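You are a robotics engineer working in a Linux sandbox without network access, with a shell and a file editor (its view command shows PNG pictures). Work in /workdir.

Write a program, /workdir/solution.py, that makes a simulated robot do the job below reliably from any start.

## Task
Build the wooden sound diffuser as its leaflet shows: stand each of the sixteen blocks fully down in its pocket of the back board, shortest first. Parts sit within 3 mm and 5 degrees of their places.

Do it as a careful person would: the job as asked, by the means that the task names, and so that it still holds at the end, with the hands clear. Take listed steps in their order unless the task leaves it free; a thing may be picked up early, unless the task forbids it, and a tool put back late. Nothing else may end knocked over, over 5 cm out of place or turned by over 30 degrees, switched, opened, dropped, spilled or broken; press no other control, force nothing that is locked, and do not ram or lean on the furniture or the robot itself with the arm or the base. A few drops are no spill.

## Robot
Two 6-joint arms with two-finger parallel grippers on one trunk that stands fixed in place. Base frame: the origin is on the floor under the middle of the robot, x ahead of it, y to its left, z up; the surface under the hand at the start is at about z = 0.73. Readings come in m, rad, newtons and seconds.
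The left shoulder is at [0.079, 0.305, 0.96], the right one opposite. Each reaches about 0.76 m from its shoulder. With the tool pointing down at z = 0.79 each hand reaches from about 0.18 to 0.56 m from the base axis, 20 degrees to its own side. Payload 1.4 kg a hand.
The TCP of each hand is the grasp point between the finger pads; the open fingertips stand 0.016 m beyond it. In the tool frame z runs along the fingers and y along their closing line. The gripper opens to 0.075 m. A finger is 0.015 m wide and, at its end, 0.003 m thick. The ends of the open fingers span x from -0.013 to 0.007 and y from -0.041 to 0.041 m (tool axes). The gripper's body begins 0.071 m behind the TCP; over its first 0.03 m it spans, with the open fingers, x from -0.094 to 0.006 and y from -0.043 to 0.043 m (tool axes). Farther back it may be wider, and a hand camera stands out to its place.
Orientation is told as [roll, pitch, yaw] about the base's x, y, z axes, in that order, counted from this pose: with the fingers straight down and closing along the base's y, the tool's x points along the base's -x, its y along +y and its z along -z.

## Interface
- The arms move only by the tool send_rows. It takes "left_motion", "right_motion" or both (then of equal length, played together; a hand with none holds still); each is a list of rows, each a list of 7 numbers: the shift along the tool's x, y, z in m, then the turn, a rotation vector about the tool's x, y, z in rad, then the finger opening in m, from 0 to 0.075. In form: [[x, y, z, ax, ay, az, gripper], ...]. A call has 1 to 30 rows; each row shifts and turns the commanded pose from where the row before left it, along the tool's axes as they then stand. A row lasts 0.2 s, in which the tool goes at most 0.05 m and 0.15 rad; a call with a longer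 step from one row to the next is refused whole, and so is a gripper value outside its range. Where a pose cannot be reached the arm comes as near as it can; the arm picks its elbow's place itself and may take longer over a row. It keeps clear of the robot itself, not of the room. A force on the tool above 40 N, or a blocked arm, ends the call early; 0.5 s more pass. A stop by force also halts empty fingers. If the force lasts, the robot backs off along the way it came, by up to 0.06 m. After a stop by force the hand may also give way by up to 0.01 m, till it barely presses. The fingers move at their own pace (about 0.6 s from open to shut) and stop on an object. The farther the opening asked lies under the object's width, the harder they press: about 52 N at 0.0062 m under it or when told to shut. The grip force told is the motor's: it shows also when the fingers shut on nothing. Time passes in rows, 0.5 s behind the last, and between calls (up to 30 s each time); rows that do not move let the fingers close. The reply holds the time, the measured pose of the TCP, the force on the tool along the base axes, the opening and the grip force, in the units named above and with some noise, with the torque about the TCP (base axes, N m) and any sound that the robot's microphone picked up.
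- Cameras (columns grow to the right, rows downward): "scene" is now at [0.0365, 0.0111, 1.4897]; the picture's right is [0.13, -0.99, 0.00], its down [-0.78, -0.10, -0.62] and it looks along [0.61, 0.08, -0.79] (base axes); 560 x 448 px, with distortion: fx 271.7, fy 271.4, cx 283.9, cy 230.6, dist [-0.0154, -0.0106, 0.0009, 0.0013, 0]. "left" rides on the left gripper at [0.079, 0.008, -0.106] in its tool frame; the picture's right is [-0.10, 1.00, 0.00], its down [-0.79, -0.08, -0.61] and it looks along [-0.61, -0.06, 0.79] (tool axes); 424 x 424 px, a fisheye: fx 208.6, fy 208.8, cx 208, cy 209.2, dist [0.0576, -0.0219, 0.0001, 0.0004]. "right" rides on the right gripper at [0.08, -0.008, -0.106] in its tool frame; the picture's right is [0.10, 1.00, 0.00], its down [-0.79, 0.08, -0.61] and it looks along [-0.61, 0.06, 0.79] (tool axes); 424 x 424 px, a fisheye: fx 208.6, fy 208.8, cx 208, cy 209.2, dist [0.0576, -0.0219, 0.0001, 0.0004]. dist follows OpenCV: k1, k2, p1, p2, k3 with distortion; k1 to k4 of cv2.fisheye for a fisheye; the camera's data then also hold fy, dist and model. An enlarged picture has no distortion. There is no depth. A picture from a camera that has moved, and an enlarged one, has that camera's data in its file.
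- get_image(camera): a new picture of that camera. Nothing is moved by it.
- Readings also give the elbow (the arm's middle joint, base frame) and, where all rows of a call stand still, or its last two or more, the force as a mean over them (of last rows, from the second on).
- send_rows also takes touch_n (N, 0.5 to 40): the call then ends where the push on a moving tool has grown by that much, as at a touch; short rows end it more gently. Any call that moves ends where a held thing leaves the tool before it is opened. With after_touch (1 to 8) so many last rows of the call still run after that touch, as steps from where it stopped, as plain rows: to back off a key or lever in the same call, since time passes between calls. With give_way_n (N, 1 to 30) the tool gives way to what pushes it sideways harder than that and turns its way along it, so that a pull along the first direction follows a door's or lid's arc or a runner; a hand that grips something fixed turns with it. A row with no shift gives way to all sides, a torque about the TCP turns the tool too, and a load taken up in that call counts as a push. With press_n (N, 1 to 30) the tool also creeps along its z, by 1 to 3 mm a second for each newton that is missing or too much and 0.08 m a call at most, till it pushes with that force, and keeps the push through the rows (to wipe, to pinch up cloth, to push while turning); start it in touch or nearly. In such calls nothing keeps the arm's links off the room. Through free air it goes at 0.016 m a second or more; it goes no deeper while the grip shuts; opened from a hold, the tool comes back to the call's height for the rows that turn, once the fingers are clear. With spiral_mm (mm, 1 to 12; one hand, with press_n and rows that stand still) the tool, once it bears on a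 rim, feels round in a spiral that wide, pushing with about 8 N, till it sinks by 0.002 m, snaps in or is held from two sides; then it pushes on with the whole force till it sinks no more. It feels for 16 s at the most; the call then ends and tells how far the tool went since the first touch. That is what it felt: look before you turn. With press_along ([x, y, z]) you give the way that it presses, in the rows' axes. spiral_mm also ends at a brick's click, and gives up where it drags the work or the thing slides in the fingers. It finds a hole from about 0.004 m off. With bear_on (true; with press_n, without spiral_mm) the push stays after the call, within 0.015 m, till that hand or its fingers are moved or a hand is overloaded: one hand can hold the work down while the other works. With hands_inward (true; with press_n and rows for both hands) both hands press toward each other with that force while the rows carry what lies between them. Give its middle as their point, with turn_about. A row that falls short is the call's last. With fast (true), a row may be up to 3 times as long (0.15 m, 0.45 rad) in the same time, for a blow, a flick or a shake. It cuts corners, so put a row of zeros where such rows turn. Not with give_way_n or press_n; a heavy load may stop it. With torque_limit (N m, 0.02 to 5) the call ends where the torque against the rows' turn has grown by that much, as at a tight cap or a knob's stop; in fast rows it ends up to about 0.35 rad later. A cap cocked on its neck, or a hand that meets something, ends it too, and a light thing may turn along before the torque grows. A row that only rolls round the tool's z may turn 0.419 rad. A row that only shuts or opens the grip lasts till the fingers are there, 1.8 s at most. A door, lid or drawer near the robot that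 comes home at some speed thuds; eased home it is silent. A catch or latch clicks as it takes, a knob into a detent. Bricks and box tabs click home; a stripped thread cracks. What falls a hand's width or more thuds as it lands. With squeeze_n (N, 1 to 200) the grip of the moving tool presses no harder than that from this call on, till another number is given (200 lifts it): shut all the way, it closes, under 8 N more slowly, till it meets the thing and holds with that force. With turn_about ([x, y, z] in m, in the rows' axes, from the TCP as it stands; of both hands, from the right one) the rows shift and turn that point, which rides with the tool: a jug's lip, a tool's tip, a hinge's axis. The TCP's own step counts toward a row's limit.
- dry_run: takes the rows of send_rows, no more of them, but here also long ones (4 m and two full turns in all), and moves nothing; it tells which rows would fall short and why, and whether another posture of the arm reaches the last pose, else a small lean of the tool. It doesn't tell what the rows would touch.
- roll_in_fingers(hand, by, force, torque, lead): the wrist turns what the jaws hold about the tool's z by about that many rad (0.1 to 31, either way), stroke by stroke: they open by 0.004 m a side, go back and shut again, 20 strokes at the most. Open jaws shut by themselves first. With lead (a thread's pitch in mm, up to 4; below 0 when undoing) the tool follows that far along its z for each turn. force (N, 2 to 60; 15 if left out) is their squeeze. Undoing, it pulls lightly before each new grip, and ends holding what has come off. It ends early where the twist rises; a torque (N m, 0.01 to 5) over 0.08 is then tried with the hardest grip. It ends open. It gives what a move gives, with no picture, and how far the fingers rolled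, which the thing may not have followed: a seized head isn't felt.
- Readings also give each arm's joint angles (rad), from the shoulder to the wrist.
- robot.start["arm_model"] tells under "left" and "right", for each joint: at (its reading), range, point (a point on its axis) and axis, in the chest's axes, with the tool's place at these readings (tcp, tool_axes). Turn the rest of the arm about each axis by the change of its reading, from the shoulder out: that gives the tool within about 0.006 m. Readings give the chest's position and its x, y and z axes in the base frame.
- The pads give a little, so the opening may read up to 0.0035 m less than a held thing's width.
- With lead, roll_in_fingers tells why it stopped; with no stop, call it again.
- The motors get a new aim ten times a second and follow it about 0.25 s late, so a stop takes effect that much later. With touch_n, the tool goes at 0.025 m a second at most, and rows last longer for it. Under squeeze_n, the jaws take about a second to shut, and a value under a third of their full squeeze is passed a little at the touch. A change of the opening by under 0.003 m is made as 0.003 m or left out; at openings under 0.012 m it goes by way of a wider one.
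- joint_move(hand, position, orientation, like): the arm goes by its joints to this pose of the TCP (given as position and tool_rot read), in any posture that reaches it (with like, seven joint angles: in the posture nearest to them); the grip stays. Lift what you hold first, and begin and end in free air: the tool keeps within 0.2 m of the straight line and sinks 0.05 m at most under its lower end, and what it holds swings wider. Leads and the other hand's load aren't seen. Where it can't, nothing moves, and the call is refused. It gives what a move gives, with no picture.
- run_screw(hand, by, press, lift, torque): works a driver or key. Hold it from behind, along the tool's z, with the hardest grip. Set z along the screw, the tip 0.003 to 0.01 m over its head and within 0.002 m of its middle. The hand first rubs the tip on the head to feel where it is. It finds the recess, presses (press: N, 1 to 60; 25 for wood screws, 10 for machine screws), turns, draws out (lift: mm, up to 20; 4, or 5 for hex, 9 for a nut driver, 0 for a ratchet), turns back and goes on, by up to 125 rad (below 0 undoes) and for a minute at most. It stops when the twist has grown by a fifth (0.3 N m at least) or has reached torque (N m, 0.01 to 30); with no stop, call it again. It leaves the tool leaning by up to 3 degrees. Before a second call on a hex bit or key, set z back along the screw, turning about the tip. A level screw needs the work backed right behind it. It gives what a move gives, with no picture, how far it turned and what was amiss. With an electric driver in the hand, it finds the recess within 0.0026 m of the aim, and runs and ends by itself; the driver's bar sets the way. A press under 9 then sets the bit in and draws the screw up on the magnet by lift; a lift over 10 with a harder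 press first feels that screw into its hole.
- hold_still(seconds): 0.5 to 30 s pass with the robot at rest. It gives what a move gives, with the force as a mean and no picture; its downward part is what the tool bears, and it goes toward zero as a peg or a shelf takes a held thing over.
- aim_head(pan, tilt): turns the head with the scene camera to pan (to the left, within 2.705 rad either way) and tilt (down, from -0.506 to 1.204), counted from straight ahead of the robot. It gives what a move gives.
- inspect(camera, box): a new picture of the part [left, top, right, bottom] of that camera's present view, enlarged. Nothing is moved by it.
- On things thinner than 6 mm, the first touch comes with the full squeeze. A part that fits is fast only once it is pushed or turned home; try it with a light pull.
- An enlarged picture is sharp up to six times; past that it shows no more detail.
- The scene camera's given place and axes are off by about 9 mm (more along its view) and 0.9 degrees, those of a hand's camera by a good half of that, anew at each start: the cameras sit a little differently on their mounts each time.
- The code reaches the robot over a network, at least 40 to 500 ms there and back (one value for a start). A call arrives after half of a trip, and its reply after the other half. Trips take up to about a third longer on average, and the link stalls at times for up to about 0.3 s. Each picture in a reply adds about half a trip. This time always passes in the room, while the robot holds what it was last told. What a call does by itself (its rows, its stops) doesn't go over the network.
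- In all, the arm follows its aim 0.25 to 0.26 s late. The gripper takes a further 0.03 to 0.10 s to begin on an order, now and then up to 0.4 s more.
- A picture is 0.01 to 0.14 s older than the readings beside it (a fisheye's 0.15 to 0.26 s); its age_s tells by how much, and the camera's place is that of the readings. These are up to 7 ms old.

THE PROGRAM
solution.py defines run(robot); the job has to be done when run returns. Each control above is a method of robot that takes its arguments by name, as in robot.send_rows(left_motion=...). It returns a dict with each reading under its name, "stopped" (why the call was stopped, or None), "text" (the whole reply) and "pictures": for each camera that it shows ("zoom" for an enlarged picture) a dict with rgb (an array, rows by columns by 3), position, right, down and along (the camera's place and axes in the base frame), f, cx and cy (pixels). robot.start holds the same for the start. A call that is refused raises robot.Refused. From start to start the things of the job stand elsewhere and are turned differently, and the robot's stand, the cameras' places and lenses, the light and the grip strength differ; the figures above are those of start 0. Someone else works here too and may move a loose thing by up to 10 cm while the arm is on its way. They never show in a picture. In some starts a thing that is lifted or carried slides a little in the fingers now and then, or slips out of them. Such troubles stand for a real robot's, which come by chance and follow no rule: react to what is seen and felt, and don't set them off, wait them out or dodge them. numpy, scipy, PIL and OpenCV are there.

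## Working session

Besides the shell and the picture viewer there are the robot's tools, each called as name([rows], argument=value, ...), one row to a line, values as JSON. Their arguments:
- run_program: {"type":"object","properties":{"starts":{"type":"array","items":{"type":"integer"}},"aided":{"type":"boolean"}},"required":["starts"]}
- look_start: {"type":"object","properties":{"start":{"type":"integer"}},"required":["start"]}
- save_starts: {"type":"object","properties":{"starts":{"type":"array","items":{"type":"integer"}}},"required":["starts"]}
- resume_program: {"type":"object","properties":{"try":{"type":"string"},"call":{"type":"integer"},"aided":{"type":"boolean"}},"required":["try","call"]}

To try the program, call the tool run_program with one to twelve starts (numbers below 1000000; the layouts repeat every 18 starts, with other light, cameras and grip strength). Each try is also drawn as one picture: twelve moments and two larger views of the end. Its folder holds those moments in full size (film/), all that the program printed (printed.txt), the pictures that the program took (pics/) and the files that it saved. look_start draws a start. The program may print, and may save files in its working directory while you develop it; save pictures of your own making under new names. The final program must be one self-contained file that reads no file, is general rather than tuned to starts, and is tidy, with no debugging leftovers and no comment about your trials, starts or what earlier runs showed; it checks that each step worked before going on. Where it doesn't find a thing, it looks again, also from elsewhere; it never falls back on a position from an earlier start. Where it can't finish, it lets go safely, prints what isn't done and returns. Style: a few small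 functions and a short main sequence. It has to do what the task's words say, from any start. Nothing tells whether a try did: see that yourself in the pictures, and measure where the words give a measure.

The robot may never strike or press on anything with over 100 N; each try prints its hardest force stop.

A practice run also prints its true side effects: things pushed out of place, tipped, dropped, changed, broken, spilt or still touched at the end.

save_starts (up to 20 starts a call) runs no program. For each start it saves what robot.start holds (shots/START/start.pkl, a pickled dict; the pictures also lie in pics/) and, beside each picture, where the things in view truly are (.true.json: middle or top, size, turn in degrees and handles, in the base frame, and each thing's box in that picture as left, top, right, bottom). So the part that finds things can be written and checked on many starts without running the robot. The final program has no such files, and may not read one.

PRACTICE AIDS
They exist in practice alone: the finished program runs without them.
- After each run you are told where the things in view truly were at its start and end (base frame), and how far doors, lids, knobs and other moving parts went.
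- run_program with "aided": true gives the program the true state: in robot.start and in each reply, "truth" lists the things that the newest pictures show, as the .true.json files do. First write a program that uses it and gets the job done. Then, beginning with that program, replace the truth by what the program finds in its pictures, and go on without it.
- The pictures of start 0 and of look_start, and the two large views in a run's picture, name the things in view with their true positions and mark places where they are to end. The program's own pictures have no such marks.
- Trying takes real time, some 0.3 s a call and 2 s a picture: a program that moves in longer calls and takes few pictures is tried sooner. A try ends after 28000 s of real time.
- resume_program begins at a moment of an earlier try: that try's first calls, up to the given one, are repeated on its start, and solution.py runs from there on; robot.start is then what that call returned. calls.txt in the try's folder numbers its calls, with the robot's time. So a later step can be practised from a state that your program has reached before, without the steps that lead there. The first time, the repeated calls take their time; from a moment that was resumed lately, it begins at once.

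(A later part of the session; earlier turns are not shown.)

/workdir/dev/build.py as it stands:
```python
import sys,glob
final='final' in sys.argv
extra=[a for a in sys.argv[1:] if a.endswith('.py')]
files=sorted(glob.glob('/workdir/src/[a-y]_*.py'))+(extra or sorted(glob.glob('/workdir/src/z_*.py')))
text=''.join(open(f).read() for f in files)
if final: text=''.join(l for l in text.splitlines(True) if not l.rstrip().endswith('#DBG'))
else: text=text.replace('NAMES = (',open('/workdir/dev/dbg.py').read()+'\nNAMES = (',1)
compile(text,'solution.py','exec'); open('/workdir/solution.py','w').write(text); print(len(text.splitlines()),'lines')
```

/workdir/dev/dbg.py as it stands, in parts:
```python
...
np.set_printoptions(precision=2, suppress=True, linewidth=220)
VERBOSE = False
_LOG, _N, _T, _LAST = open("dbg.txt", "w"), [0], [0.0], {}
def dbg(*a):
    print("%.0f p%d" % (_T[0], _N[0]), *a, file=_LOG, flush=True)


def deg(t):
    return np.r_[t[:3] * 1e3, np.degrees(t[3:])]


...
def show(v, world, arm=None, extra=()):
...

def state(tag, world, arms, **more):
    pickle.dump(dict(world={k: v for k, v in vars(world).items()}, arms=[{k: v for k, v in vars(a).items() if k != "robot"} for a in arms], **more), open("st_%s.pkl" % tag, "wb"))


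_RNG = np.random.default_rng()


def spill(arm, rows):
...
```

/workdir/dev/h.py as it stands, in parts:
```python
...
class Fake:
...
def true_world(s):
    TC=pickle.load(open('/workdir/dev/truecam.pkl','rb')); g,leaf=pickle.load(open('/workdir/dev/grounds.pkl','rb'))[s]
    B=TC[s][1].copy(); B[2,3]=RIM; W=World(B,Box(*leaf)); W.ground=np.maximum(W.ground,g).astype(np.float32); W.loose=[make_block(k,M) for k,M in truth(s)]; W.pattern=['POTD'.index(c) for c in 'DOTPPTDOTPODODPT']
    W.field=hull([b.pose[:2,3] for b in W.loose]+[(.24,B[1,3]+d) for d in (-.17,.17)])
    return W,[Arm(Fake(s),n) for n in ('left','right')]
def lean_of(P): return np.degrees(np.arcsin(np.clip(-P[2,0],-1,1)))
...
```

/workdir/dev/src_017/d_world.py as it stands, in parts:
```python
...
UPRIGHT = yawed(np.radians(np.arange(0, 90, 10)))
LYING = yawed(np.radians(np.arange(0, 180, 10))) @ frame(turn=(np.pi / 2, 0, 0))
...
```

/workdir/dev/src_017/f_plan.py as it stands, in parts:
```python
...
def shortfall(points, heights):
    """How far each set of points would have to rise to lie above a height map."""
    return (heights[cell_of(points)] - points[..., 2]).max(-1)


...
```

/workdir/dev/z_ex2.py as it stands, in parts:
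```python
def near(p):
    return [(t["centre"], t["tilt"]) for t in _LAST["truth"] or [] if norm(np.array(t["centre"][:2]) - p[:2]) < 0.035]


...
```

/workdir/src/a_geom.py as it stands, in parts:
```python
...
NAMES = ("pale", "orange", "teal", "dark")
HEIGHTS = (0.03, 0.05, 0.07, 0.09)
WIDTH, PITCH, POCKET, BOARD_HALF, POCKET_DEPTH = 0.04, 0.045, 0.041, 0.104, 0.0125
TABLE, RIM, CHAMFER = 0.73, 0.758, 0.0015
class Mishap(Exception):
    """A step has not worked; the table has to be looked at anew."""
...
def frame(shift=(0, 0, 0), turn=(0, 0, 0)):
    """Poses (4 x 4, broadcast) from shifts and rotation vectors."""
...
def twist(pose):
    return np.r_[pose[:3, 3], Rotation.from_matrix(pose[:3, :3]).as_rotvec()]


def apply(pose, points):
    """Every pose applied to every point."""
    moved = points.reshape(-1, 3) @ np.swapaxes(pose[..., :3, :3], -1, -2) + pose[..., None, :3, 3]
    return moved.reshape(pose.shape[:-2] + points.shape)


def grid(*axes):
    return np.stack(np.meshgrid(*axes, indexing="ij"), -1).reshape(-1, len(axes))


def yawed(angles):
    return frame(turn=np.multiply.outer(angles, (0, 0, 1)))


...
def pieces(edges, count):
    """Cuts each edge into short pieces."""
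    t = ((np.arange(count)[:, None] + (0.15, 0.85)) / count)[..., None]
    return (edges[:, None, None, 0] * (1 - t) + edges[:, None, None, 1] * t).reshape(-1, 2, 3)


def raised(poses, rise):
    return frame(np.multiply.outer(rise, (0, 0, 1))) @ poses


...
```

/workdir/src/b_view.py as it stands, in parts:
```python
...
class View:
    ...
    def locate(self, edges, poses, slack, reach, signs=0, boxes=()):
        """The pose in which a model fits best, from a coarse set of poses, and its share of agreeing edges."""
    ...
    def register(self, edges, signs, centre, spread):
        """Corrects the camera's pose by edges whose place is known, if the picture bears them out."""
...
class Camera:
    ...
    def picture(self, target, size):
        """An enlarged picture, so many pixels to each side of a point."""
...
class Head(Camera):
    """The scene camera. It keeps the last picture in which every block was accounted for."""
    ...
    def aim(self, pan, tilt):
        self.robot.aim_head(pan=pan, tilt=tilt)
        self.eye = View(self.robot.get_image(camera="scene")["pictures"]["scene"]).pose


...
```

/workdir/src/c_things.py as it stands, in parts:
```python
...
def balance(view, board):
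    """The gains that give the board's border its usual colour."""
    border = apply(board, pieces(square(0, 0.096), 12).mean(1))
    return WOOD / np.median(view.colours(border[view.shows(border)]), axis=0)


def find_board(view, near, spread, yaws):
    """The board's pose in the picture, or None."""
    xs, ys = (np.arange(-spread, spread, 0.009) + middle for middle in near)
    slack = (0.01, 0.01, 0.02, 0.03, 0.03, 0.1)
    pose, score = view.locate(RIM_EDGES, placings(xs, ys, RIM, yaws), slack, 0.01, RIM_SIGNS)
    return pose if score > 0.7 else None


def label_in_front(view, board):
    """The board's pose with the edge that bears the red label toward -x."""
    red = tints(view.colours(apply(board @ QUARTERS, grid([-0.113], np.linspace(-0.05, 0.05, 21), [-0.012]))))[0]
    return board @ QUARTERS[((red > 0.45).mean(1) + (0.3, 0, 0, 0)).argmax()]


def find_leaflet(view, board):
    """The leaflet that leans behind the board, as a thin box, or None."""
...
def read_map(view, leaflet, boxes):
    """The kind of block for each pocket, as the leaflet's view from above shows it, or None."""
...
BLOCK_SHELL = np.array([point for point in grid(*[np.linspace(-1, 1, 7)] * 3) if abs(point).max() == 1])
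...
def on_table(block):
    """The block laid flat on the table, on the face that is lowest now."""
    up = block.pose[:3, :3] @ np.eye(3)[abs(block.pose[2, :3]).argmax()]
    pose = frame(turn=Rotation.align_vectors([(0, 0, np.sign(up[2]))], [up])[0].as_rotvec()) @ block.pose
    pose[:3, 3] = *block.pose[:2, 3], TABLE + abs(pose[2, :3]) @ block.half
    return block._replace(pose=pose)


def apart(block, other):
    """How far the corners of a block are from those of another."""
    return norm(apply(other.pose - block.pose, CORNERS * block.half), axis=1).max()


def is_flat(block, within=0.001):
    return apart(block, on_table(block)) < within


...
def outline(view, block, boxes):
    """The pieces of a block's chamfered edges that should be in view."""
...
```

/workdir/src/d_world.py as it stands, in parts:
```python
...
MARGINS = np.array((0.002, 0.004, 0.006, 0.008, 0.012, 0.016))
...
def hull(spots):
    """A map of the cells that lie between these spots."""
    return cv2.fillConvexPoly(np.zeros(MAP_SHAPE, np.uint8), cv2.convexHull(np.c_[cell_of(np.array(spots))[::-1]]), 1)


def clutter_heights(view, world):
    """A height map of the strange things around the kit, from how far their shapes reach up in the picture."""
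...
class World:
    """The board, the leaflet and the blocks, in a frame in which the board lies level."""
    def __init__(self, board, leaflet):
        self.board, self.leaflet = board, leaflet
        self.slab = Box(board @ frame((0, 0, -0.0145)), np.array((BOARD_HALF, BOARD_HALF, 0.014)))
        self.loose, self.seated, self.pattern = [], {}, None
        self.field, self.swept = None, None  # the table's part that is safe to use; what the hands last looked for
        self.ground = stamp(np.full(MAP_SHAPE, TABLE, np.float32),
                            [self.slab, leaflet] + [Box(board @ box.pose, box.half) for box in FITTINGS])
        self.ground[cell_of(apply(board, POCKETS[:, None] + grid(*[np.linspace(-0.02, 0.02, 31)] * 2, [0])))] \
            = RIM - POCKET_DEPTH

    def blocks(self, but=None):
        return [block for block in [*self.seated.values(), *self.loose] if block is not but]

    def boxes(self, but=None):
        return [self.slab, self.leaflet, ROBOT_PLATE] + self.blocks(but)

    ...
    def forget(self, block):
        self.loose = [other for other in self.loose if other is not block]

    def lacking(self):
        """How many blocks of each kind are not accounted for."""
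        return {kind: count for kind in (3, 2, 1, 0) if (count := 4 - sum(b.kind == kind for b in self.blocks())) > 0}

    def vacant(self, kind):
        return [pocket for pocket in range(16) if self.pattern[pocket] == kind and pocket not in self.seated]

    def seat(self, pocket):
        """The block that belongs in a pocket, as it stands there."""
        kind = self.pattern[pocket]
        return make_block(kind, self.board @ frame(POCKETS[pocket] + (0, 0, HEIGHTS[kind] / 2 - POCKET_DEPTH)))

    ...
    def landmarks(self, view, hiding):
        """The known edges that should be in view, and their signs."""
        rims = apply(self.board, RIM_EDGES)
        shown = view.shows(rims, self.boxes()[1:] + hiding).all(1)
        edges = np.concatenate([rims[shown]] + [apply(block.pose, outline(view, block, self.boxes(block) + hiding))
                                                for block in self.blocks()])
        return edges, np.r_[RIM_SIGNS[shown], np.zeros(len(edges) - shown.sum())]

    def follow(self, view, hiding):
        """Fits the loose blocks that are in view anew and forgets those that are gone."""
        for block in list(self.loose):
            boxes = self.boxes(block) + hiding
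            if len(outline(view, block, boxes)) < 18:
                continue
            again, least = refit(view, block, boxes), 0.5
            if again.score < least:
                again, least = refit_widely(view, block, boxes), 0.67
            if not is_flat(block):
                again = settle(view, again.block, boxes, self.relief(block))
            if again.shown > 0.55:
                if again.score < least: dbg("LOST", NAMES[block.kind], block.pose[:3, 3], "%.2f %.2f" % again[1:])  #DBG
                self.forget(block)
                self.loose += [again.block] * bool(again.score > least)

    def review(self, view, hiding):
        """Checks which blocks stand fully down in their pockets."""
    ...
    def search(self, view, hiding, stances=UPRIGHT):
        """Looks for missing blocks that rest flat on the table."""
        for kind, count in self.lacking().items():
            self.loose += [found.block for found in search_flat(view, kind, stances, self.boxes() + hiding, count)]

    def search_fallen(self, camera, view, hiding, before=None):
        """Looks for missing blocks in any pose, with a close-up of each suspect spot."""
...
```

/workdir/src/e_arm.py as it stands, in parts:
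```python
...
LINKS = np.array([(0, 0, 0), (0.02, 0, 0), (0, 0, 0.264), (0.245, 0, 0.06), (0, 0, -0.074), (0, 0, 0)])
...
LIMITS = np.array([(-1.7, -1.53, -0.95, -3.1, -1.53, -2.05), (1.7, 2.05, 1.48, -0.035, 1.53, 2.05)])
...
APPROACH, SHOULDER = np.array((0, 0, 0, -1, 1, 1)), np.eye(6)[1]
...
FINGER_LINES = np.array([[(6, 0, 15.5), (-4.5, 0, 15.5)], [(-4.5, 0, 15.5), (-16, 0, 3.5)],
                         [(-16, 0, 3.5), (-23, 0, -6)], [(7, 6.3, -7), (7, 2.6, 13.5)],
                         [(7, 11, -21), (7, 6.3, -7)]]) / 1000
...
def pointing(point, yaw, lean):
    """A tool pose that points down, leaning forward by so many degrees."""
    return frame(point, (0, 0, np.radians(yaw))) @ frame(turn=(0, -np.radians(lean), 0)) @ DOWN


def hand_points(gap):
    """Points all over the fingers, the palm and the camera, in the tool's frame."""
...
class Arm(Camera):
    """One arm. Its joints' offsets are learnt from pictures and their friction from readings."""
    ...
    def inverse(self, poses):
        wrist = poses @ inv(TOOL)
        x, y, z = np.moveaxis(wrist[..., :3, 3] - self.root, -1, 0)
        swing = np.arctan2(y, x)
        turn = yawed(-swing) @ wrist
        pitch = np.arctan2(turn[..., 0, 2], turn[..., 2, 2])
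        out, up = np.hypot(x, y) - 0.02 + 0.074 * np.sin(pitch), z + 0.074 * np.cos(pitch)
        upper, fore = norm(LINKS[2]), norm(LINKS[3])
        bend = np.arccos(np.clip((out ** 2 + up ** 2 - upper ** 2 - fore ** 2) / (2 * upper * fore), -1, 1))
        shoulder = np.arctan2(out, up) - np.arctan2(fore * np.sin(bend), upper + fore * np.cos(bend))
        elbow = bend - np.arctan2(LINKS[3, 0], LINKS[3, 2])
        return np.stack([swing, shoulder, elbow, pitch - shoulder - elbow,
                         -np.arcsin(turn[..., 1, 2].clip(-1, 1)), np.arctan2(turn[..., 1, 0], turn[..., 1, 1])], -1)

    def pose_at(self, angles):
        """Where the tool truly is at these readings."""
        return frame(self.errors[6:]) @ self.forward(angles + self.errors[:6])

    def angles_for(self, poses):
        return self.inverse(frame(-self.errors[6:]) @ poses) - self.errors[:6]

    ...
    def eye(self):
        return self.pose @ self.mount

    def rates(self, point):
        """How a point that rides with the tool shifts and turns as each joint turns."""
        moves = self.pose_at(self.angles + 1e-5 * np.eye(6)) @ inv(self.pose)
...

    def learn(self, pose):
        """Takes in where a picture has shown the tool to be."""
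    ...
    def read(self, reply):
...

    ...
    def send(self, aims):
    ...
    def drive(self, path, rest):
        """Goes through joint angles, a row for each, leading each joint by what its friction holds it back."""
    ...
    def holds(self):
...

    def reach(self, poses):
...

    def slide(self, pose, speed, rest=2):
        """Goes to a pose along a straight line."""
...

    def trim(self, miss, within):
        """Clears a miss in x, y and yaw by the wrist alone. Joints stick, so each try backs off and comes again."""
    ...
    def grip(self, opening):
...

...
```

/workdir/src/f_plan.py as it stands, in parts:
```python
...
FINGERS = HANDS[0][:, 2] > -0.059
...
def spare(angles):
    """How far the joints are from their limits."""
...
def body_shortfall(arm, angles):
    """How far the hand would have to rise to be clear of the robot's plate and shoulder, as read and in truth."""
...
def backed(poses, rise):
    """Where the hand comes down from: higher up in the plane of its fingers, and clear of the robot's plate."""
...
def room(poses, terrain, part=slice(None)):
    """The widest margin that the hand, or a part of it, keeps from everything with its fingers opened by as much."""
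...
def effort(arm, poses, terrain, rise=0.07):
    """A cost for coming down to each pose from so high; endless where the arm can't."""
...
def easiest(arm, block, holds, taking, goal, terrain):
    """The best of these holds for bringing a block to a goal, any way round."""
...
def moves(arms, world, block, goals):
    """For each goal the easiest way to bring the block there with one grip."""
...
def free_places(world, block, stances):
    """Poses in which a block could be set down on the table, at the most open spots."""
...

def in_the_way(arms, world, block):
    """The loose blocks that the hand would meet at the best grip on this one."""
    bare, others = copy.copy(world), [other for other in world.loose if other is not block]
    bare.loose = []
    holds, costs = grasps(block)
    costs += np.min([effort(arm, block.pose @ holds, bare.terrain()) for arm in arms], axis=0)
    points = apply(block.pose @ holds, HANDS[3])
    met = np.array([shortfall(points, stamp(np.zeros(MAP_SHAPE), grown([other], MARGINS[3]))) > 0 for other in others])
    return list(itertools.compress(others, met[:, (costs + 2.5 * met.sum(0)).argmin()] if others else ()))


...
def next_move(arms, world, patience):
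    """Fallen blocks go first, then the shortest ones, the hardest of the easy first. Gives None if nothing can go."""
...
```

```bash
cd /workdir && cat > src/g_look.py <<'E'


# ---------------------------------------------------------------- getting about

CLEARANCE, CRUISE = 0.015, 0.85


def travel(arm, world, goal):
    """Crosses to a pose or above it. A held block stays low, so that it can't fall far, and climbs where it must."""
    heights, points = world.terrain()[-1], hand_points(max(arm.gap, arm.opening))
    if arm.held:
        points = np.r_[points, apply(arm.held.pose, BLOCK_SHELL * arm.held.half)]

    def lack(angles, heights):
        return np.maximum(shortfall(apply(arm.pose_at(angles), points), heights), body_shortfall(arm, angles) - 0.008)

    line = np.linspace(arm.angles, arm.reach(goal), 41)
    poses, floor = arm.pose_at(line), heights if arm.held else np.maximum(heights, CRUISE - CLEARANCE)
    way = np.r_[0, np.cumsum(norm(np.diff(apply(poses, points), axis=0), axis=2).max(1))]
    lifts, path = np.zeros(len(line)), line
    for _ in range(8):
        needed = lack(path, floor) + CLEARANCE
        if needed.max() < 0.002:
            break
        lifts = (lifts + np.maximum(needed, 0) - abs(way - way[:, None])).max(1)
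        path = arm.reach(raised(poses, lifts))
    if lack(path, heights).max() > -CLEARANCE / 2:
        raise Mishap("there is no free way for the hand")
    dbg("travel", arm.name, "lifts", lifts[::10] * 1e3, "tries", _, "lack %.1f" % (1e3 * lack(path, heights).max()))  #DBG
    if lifts[0] > 0.002:
        arm.slide(arm.pose_at(path[0]), 0.06, 0)
    arm.follow(path[1:], 0.1 if arm.held else 0.2)


def park(arms, world):
    for arm in arms:
        if norm((arm.pose - arm.home)[:3, 3]) > 0.08:
            travel(arm, world, arm.home)


# ---------------------------------------------------------------- looking

WIDE_LOOK, BOARD_LOOK = ((0.03, -0.04, 0.02), 150), ((0, 0, 0.03), 55)
CLOSE_LOOKS = (((0.03, 0.12, 0.015), 105), ((0.03, -0.17, 0.015), 105))
SWEEPS = (((0.3, 0.16, 0.94), -70, 0), ((0.26, 0.3, 0.94), -30, 0), ((0.45, 0.14, 0.94), -20, 15),
          ((0.45, 0.3, 0.94), 0, 15), ((0.36, 0.32, 0.96), 50, 5))


def look(arm, world, target, size, spread=0.015, needed=True):
    """A picture from the hand, set right by what is known to be in it. The arm learns from it where it is."""
    view = arm.picture(target, size)
    before, view.score = arm.pose, 0  #DBG
    known = view.register(*world.landmarks(view, arm.boxes()), target, spread)
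    dbg("look", arm.name, "score %.2f" % view.score, "fix", deg(twist(inv(before) @ view.pose @ inv(arm.mount))).round(1))  #DBG
    show(view, world, arm)  #DBG
    if known:
        arm.learn(view.pose @ inv(arm.mount))
    elif needed:
        raise Mishap("the hand's camera does not show what was expected")
    return view


def locate_board(head):
    """Finds the board with the head's camera and sets that camera's pose and colours right by it."""
    head.gains = 1
    board = find_board(head.picture((0.43, -0.03, RIM), 130), (0.42, -0.02), 0.2, np.radians(np.arange(-44, 45, 4)))
    if board is not None:
        view = head.picture(board[:3, 3], 55)
        board = find_board(view, board[:2, 3], 0.01, [twist(board)[5]])
    if board is None:
        raise Mishap("the board is not to be seen")
    head.gains, eye = balance(view, board), head.eye[:3, 3]
    view.rgb *= head.gains
    board = label_in_front(view, board)
    level = frame(eye + (board[:3, 3] - eye) * (RIM - eye[2]) / (board[2, 3] - eye[2])) @ yawed(twist(board)[5])
    dbg("board", deg(twist(board)), deg(twist(level)), head.gains)  #DBG
    head.eye = level @ inv(board) @ head.eye
    return level


def discover(head):
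    """Finds the board, the leaflet and its pattern, the blocks and what else stands near."""
    board = locate_board(head)
    view = head.picture(board[:3, 3] + (0.3, 0, 0.1), 90)
    leaflet = find_leaflet(view, board)
    if leaflet is None:
        raise Mishap("the leaflet is not to be seen")
    world = World(board, leaflet)
    for offset, size in (*CLOSE_LOOKS, WIDE_LOOK):
        wide = head.picture(world.point(offset), size)
        world.search(wide, [])
    world.pattern = read_map(view, leaflet, world.blocks())
    world.ground = np.maximum(world.ground, clutter_heights(wide, world))
    world.field = hull([block.pose[:2, 3] for block in world.loose] + [(0.24, board[1, 3] + y) for y in (-0.17, 0.17)])
    dbg("discovered", len(world.loose), world.pattern)  #DBG
    show(wide, world)  #DBG
    return world


def calibrate(arm, world):
    """Finds from a look at the board where the fingers are in the hand's camera and where the hand truly is."""
    for yaw, lean, rise in ((40, 15, 0.17), (25, 20, 0.19), (55, 10, 0.18)):
        travel(arm, world, pointing(world.point((0.02, 0, rise)), -yaw * arm.side, lean))
        view = arm.picture(apply(arm.pose, np.array((0, 0, 0.06))), 125)
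        lines, shifts = pieces(FINGER_LINES + (0, arm.gap / 2, 0), 4), np.arange(-0.02, 0.021, 0.002)
        fingers, score = view.locate(np.r_[lines, lines * (1, -1, 1)], arm.pose @ frame(grid(shifts, shifts, shifts)),
                                     np.repeat((0.006, 0.001), 3), 0.003)
        board = find_board(view, world.board[:2, 3], 0.06, np.linspace(-0.1, 0.1, 5) + twist(world.board)[5])
        dbg("calibrate", arm.name, score, deg(twist(inv(arm.pose) @ fingers)), board is not None and deg(twist(inv(world.board) @ board)))  #DBG
        if score > 0.7 and board is not None:
            arm.mount, arm.gains = inv(fingers) @ view.pose, arm.gains * balance(view, board)
            arm.learn(world.board @ inv(board) @ fingers)
            look(arm, world, world.point(0), 125)
            if not world.pattern:
                view = look(arm, world, world.point((0.2, -0.1, 0.02)), 120, needed=False)
                world.pattern = read_map(view, world.leaflet, world.blocks() + arm.boxes())
            return park([arm], world)
    raise Mishap(f"the {arm.name} hand's camera does not find the board")


def sweep(arms, world):
    """Looks for missing blocks with the hands' cameras, where the head's can't see."""
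    for ((x, y, z), yaw, lean), arm in itertools.product(SWEEPS, arms):
        if world.lacking():
            park([other for other in arms if other is not arm], world)
            travel(arm, world, pointing((x, y * arm.side + world.board[1, 3], z), yaw * arm.side, lean))
            view = look(arm, world, apply(arm.pose, np.array((-0.05, 0, 0.17))), 165, needed=False)
            for stances in (UPRIGHT, LYING):
                world.search(view, arm.boxes(), stances)
            world.search_fallen(arm, view, arm.boxes())
            dbg("swept", arm.name, x, y, world.lacking())  #DBG
    park(arms, world)


def survey(head, arms, world):
    """Brings what is known up to date, and looks ever harder for blocks that are not where they were."""
    wide = head.picture(world.point(WIDE_LOOK[0]), WIDE_LOOK[1])
    world.follow(wide, [], 0.004)
    world.review(head.picture(world.point(BOARD_LOOK[0]), BOARD_LOOK[1]), [])
    missing = world.lacking(), min([block.kind for block in world.loose], default=None)
    if world.lacking() and missing != world.sought:
        for view in [head.picture(world.point(offset), size) for offset, size in CLOSE_LOOKS] + [wide]:
            for stances in (UPRIGHT, LYING):
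                world.search(view, [], stances)
        world.search_fallen(head, wide, [], head.before)
        sweep(arms, world)
        world.sought = world.lacking(), min([block.kind for block in world.loose], default=None)
    if not world.lacking():
        head.before = wide
    dbg("survey", len(world.seated), len(world.loose), world.lacking(), audit(world))  #DBG
    show(wide, world)  #DBG
E
cat > src/h_act.py <<'E'


# ---------------------------------------------------------------- taking and placing

SLIPS = grid(np.arange(-12, 13), [0], np.arange(-9, 22), [0], np.arange(-240, 241, 30), [0]) / 1000
NUDGES = 0.0018 * np.array([(0, 0, 0), (0, 0, 0), (0, 0, 0), (1, 0, 0), (-1, 0, 0), (0, 1, 0), (0, -1, 0)])


def offset(pose, goal):
    """How far a pose is from a goal in x, y and yaw, and the point at which that holds."""
    return np.r_[(goal - pose)[:2, 3], twist(goal @ inv(pose))[5]], pose[:3, 3]


def follow_block(arm, world, block, size):
    """Looks at a loose block from above and gives it as it stands now."""
    world.follow(look(arm, world, block.pose[:3, 3], size), arm.boxes())
    for other in world.loose:
        if other.kind == block.kind and norm((other.pose - block.pose)[:3, 3]) < 0.02:
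            return other
    raise Mishap("the block is no longer where it was")


def approach(arms, world, move):
    """Brings the hand above the block. Gives the move again, changed if the closer look calls for it."""
    for _ in range(3):
        travel(move.arm, world, backed(move.block.pose @ move.grasp, 0.05))
        block = follow_block(move.arm, world, move.block, 120)
        if effort(move.arm, (block.pose @ move.grasp)[None], world.terrain(block))[0] < move.cost + 3:
            return move._replace(block=block)
        move = moves([move.arm], world, block, [move.goal])[0]._replace(pocket=move.pocket)
        dbg("REPLANNED", move.cost)  #DBG
        if move.arm is None:
            break
    raise Mishap("there is no room for the hand")


def measure_held(arm, world, doubt):
    """Finds in the hand's picture how the block sits between the fingers, and whether it has slid."""
    if not arm.holds():
        raise Mishap("the block is not between the fingers")
    view = arm.picture(apply(arm.pose, np.array((0, 0, 0.02))), 78)
    block = arm.held._replace(pose=arm.pose @ arm.held.pose)
    edges = apply(arm.held.pose, outline(view, block, world.boxes() + arm.boxes(False)))
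    slack = np.array((doubt, 0.0001, doubt, 0.001, 3 * doubt, 0.002))
    kept = view.locate(edges, arm.pose[None], slack, 4 * doubt)
    slips = arm.pose @ frame(SLIPS[:, :3], SLIPS[:, 3:])
    slid = view.locate(edges, slips, slack + (0.001, 0, 0.001, 0, 0.01, 0), 0.001)
    pose = slid[0] if slid[1] > kept[1] + 0.3 else kept[0]
    dbg("held kept %.2f" % kept[1], deg(twist(inv(arm.pose) @ kept[0]))[::2].round(1), "slid %.2f" % slid[1], deg(twist(inv(arm.pose) @ slid[0]))[::2].round(1), "SLID" * int(pose is slid[0]))  #DBG
    show(view, world, arm, [apply(pose, edges)])  #DBG
    arm.held = arm.held._replace(pose=inv(arm.pose) @ pose @ arm.held.pose)


def pick(arm, world, block, grasp):
    """Takes a block by its top and lifts it a little."""
    margin = max(room((block.pose @ grasp)[None], world.terrain(block), FINGERS)[0], MARGINS[0])
    arm.opening = WIDTH + 2 * margin + 0.002
    arm.slide(backed(block.pose @ grasp, 0.035), 0.05)
    block = follow_block(arm, world, block, 100)
    goal = block.pose @ grasp
    arm.trim(lambda: offset(arm.pose, backed(goal, (arm.pose - goal)[2, 3])), 0.0004 + margin / 8)
    arm.slide(goal, 0.03)
    dbg("margin", margin, "at grasp", deg(twist(inv(goal) @ arm.pose)).round(1))  #DBG
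    if norm((arm.pose - goal)[:3, 3]) > 0.009:
        raise Mishap("the fingers do not get down beside the block")
    arm.grip(0.0)
    if not arm.holds():
        raise Mishap("the fingers do not hold the block")
    world.forget(block)
    miss = twist(inv(arm.pose) @ goal) * (1, 0, 1, 0, 1, 0)
    arm.held = block._replace(pose=frame(miss[:3], miss[3:]) @ inv(grasp))
    arm.slide(backed(arm.pose, 0.03), 0.04)
    measure_held(arm, world, 0.0007 if is_flat(block) else 0.002)


def let_go(arm, world):
    """Opens the fingers as far as there is room and draws them off upward."""
    margin = np.clip(room(arm.pose[None], world.terrain(), FINGERS)[0], 0.003, 0.008)
    arm.held = None
    arm.grip(min(max(arm.gap, WIDTH) + 2 * margin, 0.075))
    arm.slide(backed(arm.pose, 0.04), 0.03)


def land(arm, world, foot, mouth):
    """Lines the block's foot up with a pocket's mouth and lowers it by the shoulder alone. Tells if it is on it."""
    def swing(rise):
        point = (arm.pose @ foot)[:3, 3]
        return SHOULDER * (rise + mouth[2, 3] - point[2]) / arm.rates(point)[2, 1]

    height = (arm.pose @ foot - mouth)[2, 3]
    if height > 0.035:
        arm.slide(raised(mouth @ inv(foot), height - 0.008), 0.02)
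    arm.slide(arm.pose_at(arm.angles_for(mouth @ inv(foot)) + swing(0.006) - swing(0)), 0.03)
    if (arm.pose @ foot - mouth)[2, 3] > 0.015:
        dbg("HIGH", deg(twist(inv(mouth) @ arm.pose @ foot)))  #DBG
        return False
    look(arm, world, mouth[:3, 3], 100, 0.006, needed=False)
    arm.trim(lambda: offset(arm.pose_at(arm.angles + swing(-0.0007)) @ foot, mouth), 0.0004)
    hover = deg(twist(inv(mouth) @ arm.pose @ foot))  #DBG
    arm.send([arm.aims + share * swing(-0.005) for share in (0.3, 0.5, 0.7, 0.9, 1, 1)])
    dbg("hover", hover.round(1), "landed", deg(twist(inv(mouth) @ arm.pose @ foot))[:3].round(1))  #DBG
    return norm((arm.pose @ foot - mouth)[:2, 3]) < 0.0025 and (arm.pose @ foot - mouth)[2, 3] < 0.006


def insert(arm, world, goal):
    """Brings the held block down into its pocket. Where it meets the rim, that tells its true depth in the hand."""
    to_foot = inv(goal) @ frame(goal[:3, 3] - (0, 0, HEIGHTS[arm.held.kind] / 2))
    mouth, doubt = raised(goal @ to_foot, POCKET_DEPTH), 0.0002
    travel(arm, world, raised(goal @ inv(arm.held.pose), POCKET_DEPTH + 0.022))
    for nudge in NUDGES:
        look(arm, world, mouth[:3, 3], 110)
        measure_held(arm, world, doubt)
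        foot = arm.held.pose @ to_foot
        if land(arm, world, foot, mouth @ frame(nudge)):
            arm.drive(arm.reach(raised(arm.pose, np.linspace(-0.002, -0.018, 6))), 2)
            sunk = (mouth - arm.pose @ foot)[2, 3]
            dbg("PUSHED" if sunk > 0.008 else "RIM", deg(twist(inv(mouth) @ arm.pose @ foot)).round(1))  #DBG
            if sunk > 0.008 and arm.holds():
                return
            ray, doubt = foot[:3, 3] - arm.mount[:3, 3], 0.0007
            shift = ray * np.clip(sunk - 0.001, -0.004, 0.003) / (arm.pose[2, :3] @ ray)
            arm.held = arm.held._replace(pose=frame(shift) @ arm.held.pose)
        arm.slide(raised(arm.pose, max((mouth - arm.pose @ foot)[2, 3] + 0.022, 0.01)), 0.03)
    raise Mishap("the block does not go into its pocket")


def set_down(arm, world, goal):
    """Stands or lays the held block on the table."""
    block = arm.held._replace(pose=goal)
    travel(arm, world, raised(goal @ inv(arm.held.pose), 0.02))
    look(arm, world, goal[:3, 3], 130, needed=False)
    measure_held(arm, world, 0.0004)
    for rise, speed in ((0.012, 0.04), (-0.007, 0.02)):
        arm.slide(raised(goal @ inv(arm.held.pose), rise), speed)
    dbg("set down", deg(twist(inv(goal) @ arm.pose @ arm.held.pose)).round(1))  #DBG
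    if (arm.pose @ arm.held.pose - goal)[2, 3] > 0.012:
        raise Mishap("the block does not get down to the table")
    block = on_table(block._replace(pose=arm.pose @ arm.held.pose))
    let_go(arm, world)
    world.loose.append(block)


def carry_out(arms, world, move):
    """Takes a block and puts it into its pocket or onto the table. A grip that went wrong is avoided afterward."""
    arm = move.arm
    dbg("MOVE", NAMES[move.block.kind], arm.name, move.pocket, "%.1f" % move.cost, move.block.pose[:3, 3], "lean %.0f" % np.degrees(np.arcsin(-(move.goal @ move.grasp)[2, 0])))  #DBG
    try:
        move = approach(arms, world, move)
        pick(arm, world, move.block, move.grasp)
        arm.drop = _RNG.random() < SPILL  #DBG
        if move.pocket is None:
            return set_down(arm, world, move.goal)
        insert(arm, world, move.goal)
    except Mishap:
        arm.failures.append((move.goal if arm.held else move.block.pose) @ move.grasp)
        raise
    let_go(arm, world)
    world.seated[move.pocket] = world.seat(move.pocket)


def clear(arms, world):
    """Sets down what a hand still holds, opens the fingers and takes both hands out of the way."""
    for arm in arms:
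        if arm.held and arm.holds():
            move = nearest_rest(arm, world)
            try:
                set_down(arm, world, move.goal)
            except Mishap:
                arm.failures.append(move.goal @ move.grasp)
                raise
        elif arm.opening < WIDTH:
            let_go(arm, world)
    park(arms, world)
E
cat > src/z_main.py <<'E'


# ---------------------------------------------------------------- the job

def prepare(head, arms):
    """Takes stock of the table and calibrates the hands. Where that fails, it looks again from another angle."""
    for arm in arms:
        arm.follow(arm.reach(arm.home)[None], 0.15)
    for pan, tilt in ((0, 1.0), (-0.15, 0.85), (0.15, 1.15)):
        world = None
        try:
            head.aim(pan, tilt)
            world = discover(head)
            for arm in arms:
                calibrate(arm, world)
            if world.pattern:
                return world
            print("The leaflet can't be read.")
        except Mishap as mishap:
            print(f"Looking again: {mishap}.")
            if world:
                park(arms, world)


def build(robot, head, arms, world):
    """Moves one block after another, with a new look at the table before each."""
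    asides = idle = 0
    for _ in range(70):
        try:
            clear(arms, world)
            survey(head, arms, world)
            move = next_move(arms, world, asides < 5) if world.loose else None
            idle = 0 if move else idle + 1
            if len(world.seated) == 16 or idle > 2:
                return
            if move:
                asides = asides + 1 if move.pocket is None else 0
                carry_out(arms, world, move)
            else:
                world.sought = None
        except (Mishap, robot.Refused) as mishap:
            print(f"Trying anew: {mishap}.")
            dbg("MISHAP", mishap)  #DBG
            state("m%d" % _N[0], world, arms)  #DBG


def run(robot):
    head, arms = Head(robot), [Arm(robot, name) for name in ("left", "right")]
    world = prepare(head, arms)
    if not world:
        return print("Not done: the kit was not made out, so no block was moved.")
    build(robot, head, arms, world)
    clear(arms, world)
    empty = [f"{NAMES[kind]} {len(world.vacant(kind))}" for kind in range(4) if world.vacant(kind)]
    print("Not done: pockets still empty: " + ", ".join(empty) if empty else "All sixteen blocks are in their pockets.")
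E
python - <<'E'
s=open('src/f_plan.py').read()
s=s.replace('''def in_the_way(''','''def nearest_rest(arm, world):
    """The handiest way to set down the block that a hand holds, upright if possible."""
    block, terrain = arm.held._replace(pose=arm.pose @ arm.held.pose), world.terrain()
    goals = [pose for stances in (UPRIGHT, LYING) for place in free_places(world, block, stances[::3]) for pose in place]
    move = min((easiest(arm, block, inv(arm.held.pose)[None], 5 * norm((goal - block.pose)[:2, 3]) - 4 * abs(goal[2, 2]),
                        goal, terrain) for goal in goals), key=cost_of, default=None)
    if move is None or move.cost == np.inf:
        raise Mishap("there is no free place for the block")
    return move


def in_the_way(''')
open('src/f_plan.py','w').write(s)
s=open('src/d_world.py').read()
s=s.replace("self.field, self.swept = None, None  # the table's part that is safe to use; what the hands last looked for","self.field, self.sought = None, None  # the table's part that is safe to use; what was last sought in vain")
s=s.replace('''    def follow(self, view, hiding):
        """Fits the loose blocks that are in view anew and forgets those that are gone."""''','''    def follow(self, view, hiding, within=0):
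        """Fits the loose blocks that are in view anew, if they are off by so much, and forgets those that are gone."""''')
s=s.replace("            if again.shown > 0.55:\n","            if again.shown > 0.55 and (again.score < least or apart(again.block, block) > within):\n")
open('src/d_world.py','w').write(s)
s=open('dev/dbg.py').read()
s=s.replace("VERBOSE = False","VERBOSE, SPILL = False, 0.0")
s=s.replace('''def state(tag, world, arms, **more):
    pickle.dump(dict(world={k: v for k, v in vars(world).items()}, arms=[{k: v for k, v in vars(a).items() if k != "robot"} for a in arms], **more), open("st_%s.pkl" % tag, "wb"))''','''def state(tag, world, arms, **more):
    plain = lambda v: [plain(x) for x in v] if isinstance(v, (list, tuple)) else {k: plain(x) for k, x in v.items()} if isinstance(v, dict) else v
    pickle.dump(dict(world=plain(vars(world)), arms=[plain({k: v for k, v in vars(a).items() if k not in ("robot", "reply")}) for a in arms], **more), open("st_%s.pkl" % tag, "wb"))


def audit(world):
    return ""''')
open('dev/dbg.py','w').write(s)
E
python dev/build.py
```

```text
1458 lines
```

```bash
cd /workdir && sed -i 's/        elif arm.opening < WIDTH:/        elif arm.held or arm.opening < WIDTH:/' src/h_act.py && python dev/build.py && cd dev && cat > c7.py <<'E'
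from h import *
# offline: travel feasibility for every planned move and sweep
class Sim(Arm):
    def follow(s,corners,speed,rest=2): s.log.append(np.array(corners)); s.angles=np.array(corners)[-1]
for s in map(int,sys.argv[1:]):
    W,_=true_world(s); arms=[Sim(Fake(s),n) for n in ('left','right')]; out=[]; rel=0
    for a in arms: a.log=[]; a.angles=a.reach(a.home)
    if s==int(sys.argv[1]):
        for ((x,y,z),yaw,lean),a in itertools.product(SWEEPS,arms):
            g=pointing((x,y*a.side+W.board[1,3],z),yaw*a.side,lean); travel(a,W,g); print(a.name,x,y,deg(twist(inv(g)@a.pose)).round(0),round(spare(a.angles),2))
        park(arms,W)
    t0=time.time()
    while W.loose:
        m=next_move(arms,W,rel<4); a=m.arm; a.opening=a.gap=.056
        try:
            travel(a,W,backed(m.block.pose@m.grasp,.05)); z1=a.pose[2,3]; l1=lean_of(a.pose)-lean_of(m.block.pose@m.grasp)
            W.forget(m.block); a.held=m.block._replace(pose=inv(m.grasp)); a.angles=a.reach(backed(m.block.pose@m.grasp,.03)); a.opening=0; a.gap=.039
            travel(a,W,raised(m.goal@m.grasp,.0345 if m.pocket is not None else .02)); foot=(a.pose_at(a.log[-1])@a.held.pose)[:,2,3]-HEIGHTS[m.block.kind]/2
            e=norm((a.pose@a.held.pose-m.goal)[:2,3])
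            out.append('%d%s/%d-%d%s'%(z1*1e3,'(%d)'%l1 if abs(l1)>1 else '',(foot.max()-TABLE)*1e3,(foot[-1]-TABLE)*1e3,'!%.0f'%(e*1e3) if e>.001 else ''))
            a.held=None; a.angles=a.reach(backed(m.goal@m.grasp,.04)); a.opening=a.gap=.056
            if m.pocket is None: rel+=1; W.loose.append(m.block._replace(pose=m.goal))
            else: rel=0; W.seated[m.pocket]=W.seat(m.pocket)
            park(arms,W)
        except Mishap as e: out.append('MISHAP %s'%e); break
    print(s,' '.join(out),'%.0fs'%(time.time()-t0),flush=True)
E
(python c7.py 0 1 2 3 4 5 6 7 8 > /tmp/a.txt 2>&1 & python c7.py 9 10 11 12 13 14 15 16 17 > /tmp/b.txt 2>&1; wait; cat /tmp/a.txt; tail -9 /tmp/b.txt) | cut -c1-300
```

```text
1458 lines
left 0.3 0.16 [0. 0. 0. 0. 0. 0.] 0.34
right 0.3 0.16 [-0.  0. -0. -0.  0.  0.] 0.38
left 0.26 0.3 [ 0.  0. -0. -0. -0. -0.] 0.38
right 0.26 0.3 [ 0.  0.  0. -0.  0.  0.] 0.37
left 0.45 0.14 [ 0. -0.  0.  0. -0.  0.] 0.44
right 0.45 0.14 [-0.  0. -0.  0. -0.  0.] 0.52
left 0.45 0.3 [ 0.  0. -0. -0.  0.  0.] 0.54
right 0.45 0.3 [ 0.  0. -0. -0.  0.  0.] 0.54
left 0.36 0.32 [ 0.  0.  0.  0. -0.  0.] 0.33
right 0.36 0.32 [ 0. -0.  0. -0. -0. -0.] 0.34
0 867/50-50 867/62-49 867/60-60 867/105-60 874(-10)/132-101 867/105-60 867/85-80 867/105-65 867/82-80 867/81-80 867/105-100 867/100-100 873/101-100 872/120-120 867/100-100 867/100-100 3s
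1 867/105-80 867/106-49 867/45-19 867/61-60 867/85-19 866/107-60 867/60-60 867/63-60 867/60-60 867/85-80 867/85-80 867/100-100 867/107-100 867/80-80 867/100-100 873/100-100 872/120-120 867/101-100 6s
2 867/85-50 873(-3)/50-50 867/60-60 867/60-60 867/87-60 867/60-60 867/105-80 867/60-60 867/80-80 867/82-80 867/102-100 867/100-100 867/100-100 873/101-100 867/121-120 867/100-100 3s
3 867/84-50 866/60-60 867/60-60 867/105-49 867/105-60 867/105-60 867/81-19 867/66-60 867/83-20 867/105-80 867/80-80 867/100-100 867/100-100 867/80-80 872/100-100 867/120-120 867/100-100 867/101-100 5s
4 867/49-49 866/85-60 866/50-50 867/85-60 867/63-60 867/62-60 867/31-19 866/105-60 867/29-20 868/80-80 867/80-80 867/81-80 867/100-100 866/105-100 873/100-100 873/121-120 867/100-100 867/100-100 5s
5 875(-5)/50-50 867/49-49 867/85-60 867/60-60 867/60-60 867/106-80 867/105-60 867/80-60 867/80-80 867/107-80 867/107-100 867/100-100 867/100-100 873/100-100 867/120-120 867/101-100 3s
6 867/105-50 867/105-76 867/105-49 867/60-60 867/60-60 867/80-80 867/60-60 867/82-60 867/82-80 866/100-100 867/102-100 867/100-80 873/100-100 873/121-120 867/100-100 867/101-100 3s
7 867/105-50 867/85-60 867/49-49 867/86-60 867/85-60 867/85-60 867/105-60 867/105-80 867/106-80 867/107-80 867/101-100 867/100-100 867/100-100 873/120-120 867/100-100 867/100-100 3s
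8 866/105-50 867/104-60 867/104-49 873/82-19 867/63-20 870(-22)/66-60 867/65-60 867/60-60 867/80-80 867/61-60 867/99-80 867/84-80 867/100-100 867/100-100 873/100-100 867/120-120 867/100-100 867/100-100 4s
9 867/85-50 867/50-50 867/65-19 867/65-49 867/85-19 871(-21)/66-60 867/60-60 867/65-60 867/80-80 867/82-60 867/80-80 867/100-100 867/101-100 867/101-80 867/100-100 873/100-100 872/120-120 867/100-100 6s
10 867/49-49 867/61-50 867/61-60 867/105-60 867/60-60 867/80-80 867/81-60 867/80-60 867/108-80 867/102-80 867/103-100 867/105-100 873/110-100 872/120-120 867/100-100 867/100-100 3s
11 867/107-49 867/49-49 867/50-50 867/105-74 867/86-60 867/105-60 867/60-60 874(-17)/60-60 867/80-80 867/80-80 867/100-80 867/100-100 867/105-100 867/100-100 873/120-120 867/100-100 867/101-100 3s
12 867/50-50 867/104-49 866/105-60 867/61-60 867/104-60 867/80-80 867/60-60 867/106-60 867/81-80 867/100-80 866/100-100 MISHAP there is no free way for the hand 2s
13 874/91-49 867/105-60 867/105-58 867/105-20 867/61-60 867/60-60 867/105-60 867/106-80 867/61-60 867/80-80 867/82-80 867/102-100 867/100-100 867/100-100 873/100-100 872/120-120 867/101-100 4s
14 867/49-49 867/60-60 867/71-50 867/60-60 867/60-60 867/105-60 867/65-60 867/65-19 866/80-80 867/82-80 867/80-80 867/109-80 867/101-100 873/100-100 872/120-120 867/105-100 867/101-100 4s
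15 867/105-80 867/106-60 867/60-60 867/50-49 866/85-60 867/80-80 867/82-60 867/85-60 867/81-80 867/100-100 867/100-100 867/100-80 872/100-100 873/105-100 873/120-120 867/100-100 3s
16 867/85-49 867/60-60 867/105-60 867/61-20 867/50-50 866/60-60 867/105-60 867/80-80 867/101-60 867/80-80 867/100-100 867/100-100 867/110-80 872/107-100 873/120-100 867/120-120 867/100-100 4s
17 867/106-49 867/61-50 867/61-60 867/29-20 866/105-60 867/65-60 867/106-80 867/106-60 867/60-60 867/104-80 866/105-100 867/100-100 867/100-80 873/100-100 873/123-120 873/122-100 867/100-100 5s
```

```bash
cd /workdir && python - <<'E'
s=open('src/e_arm.py').read()
old=s[s.index("        bend = np.arccos"):s.index("        return np.stack([swing")]
new='''        kink = np.arctan2(LINKS[3, 0], LINKS[3, 2])
        bend = np.arccos(np.clip((out ** 2 + up ** 2 - upper ** 2 - fore ** 2) / (2 * upper * fore), -1, 1))
        bend = np.clip(bend, *LIMITS[:, 2] + kink)
        shoulder = np.arctan2(out, up) - np.arctan2(fore * np.sin(bend), upper + fore * np.cos(bend))
        elbow = bend - kink
'''
s=s.replace(old,new)
open('src/e_arm.py','w').write(s)
E
cd dev && python - <<'E'
from h import *
F=Fake(0); 
for j in F.start['arm_model']['left']['joints'] if 'joints' in F.start['arm_model']['left'] else []: print(j['range'])
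E
sed -i "s/except Mishap as e: out.append('MISHAP %s'%e); break/except Mishap as e: out.append('MISHAP %s'%e); print(a.name,bool(a.held),a.angles,a.pose[:3,3],a.reach(m.block.pose@m.grasp),a.reach(m.goal@m.grasp),m.block.pose[:3,3],m.goal[:3,3]); break/" c7.py; python c7.py 8 9 11 12 | tail -5| cut -c1-300
```

```text
right 0.36 0.32 [ 0.  0.  0. -0. -0.  0.] 0.34
8 866/105-50 867/104-60 867/104-49 873/82-19 867/63-20 867(-1)/66-60 867/65-60 867/60-60 867/80-80 867/61-60 867/99-80 867/84-80 867/100-100 867/100-100 873/100-100 867/120-120 867/100-100 867/100-100 5s
9 867/85-50 867/50-50 867/65-19 867/65-49 867/85-19 867(-1)/66-60 867/60-60 867/65-60 867/80-80 867/82-60 867/80-80 867/100-100 867/101-100 867/101-80 867/100-100 873/100-100 872/120-120 867/100-100 7s
11 867/107-49 867/49-49 867/50-50 867/105-74 867/86-60 867/105-60 867/60-60 867/60-60 867/80-80 867/80-80 867/100-80 867/100-100 867/105-100 867/100-100 873/120-120 867/100-100 867/101-100 3s
12 867/50-50 867/104-49 866/105-60 867/61-60 867/104-60 867/80-80 867/60-60 867/106-60 867/81-80 867/100-80 866/100-100 867/105-100 867/100-100 873/105-100 873/121-120 873/120-100 3s
```

```bash
cd /workdir && python dev/build.py
```

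```text
1460 lines
```

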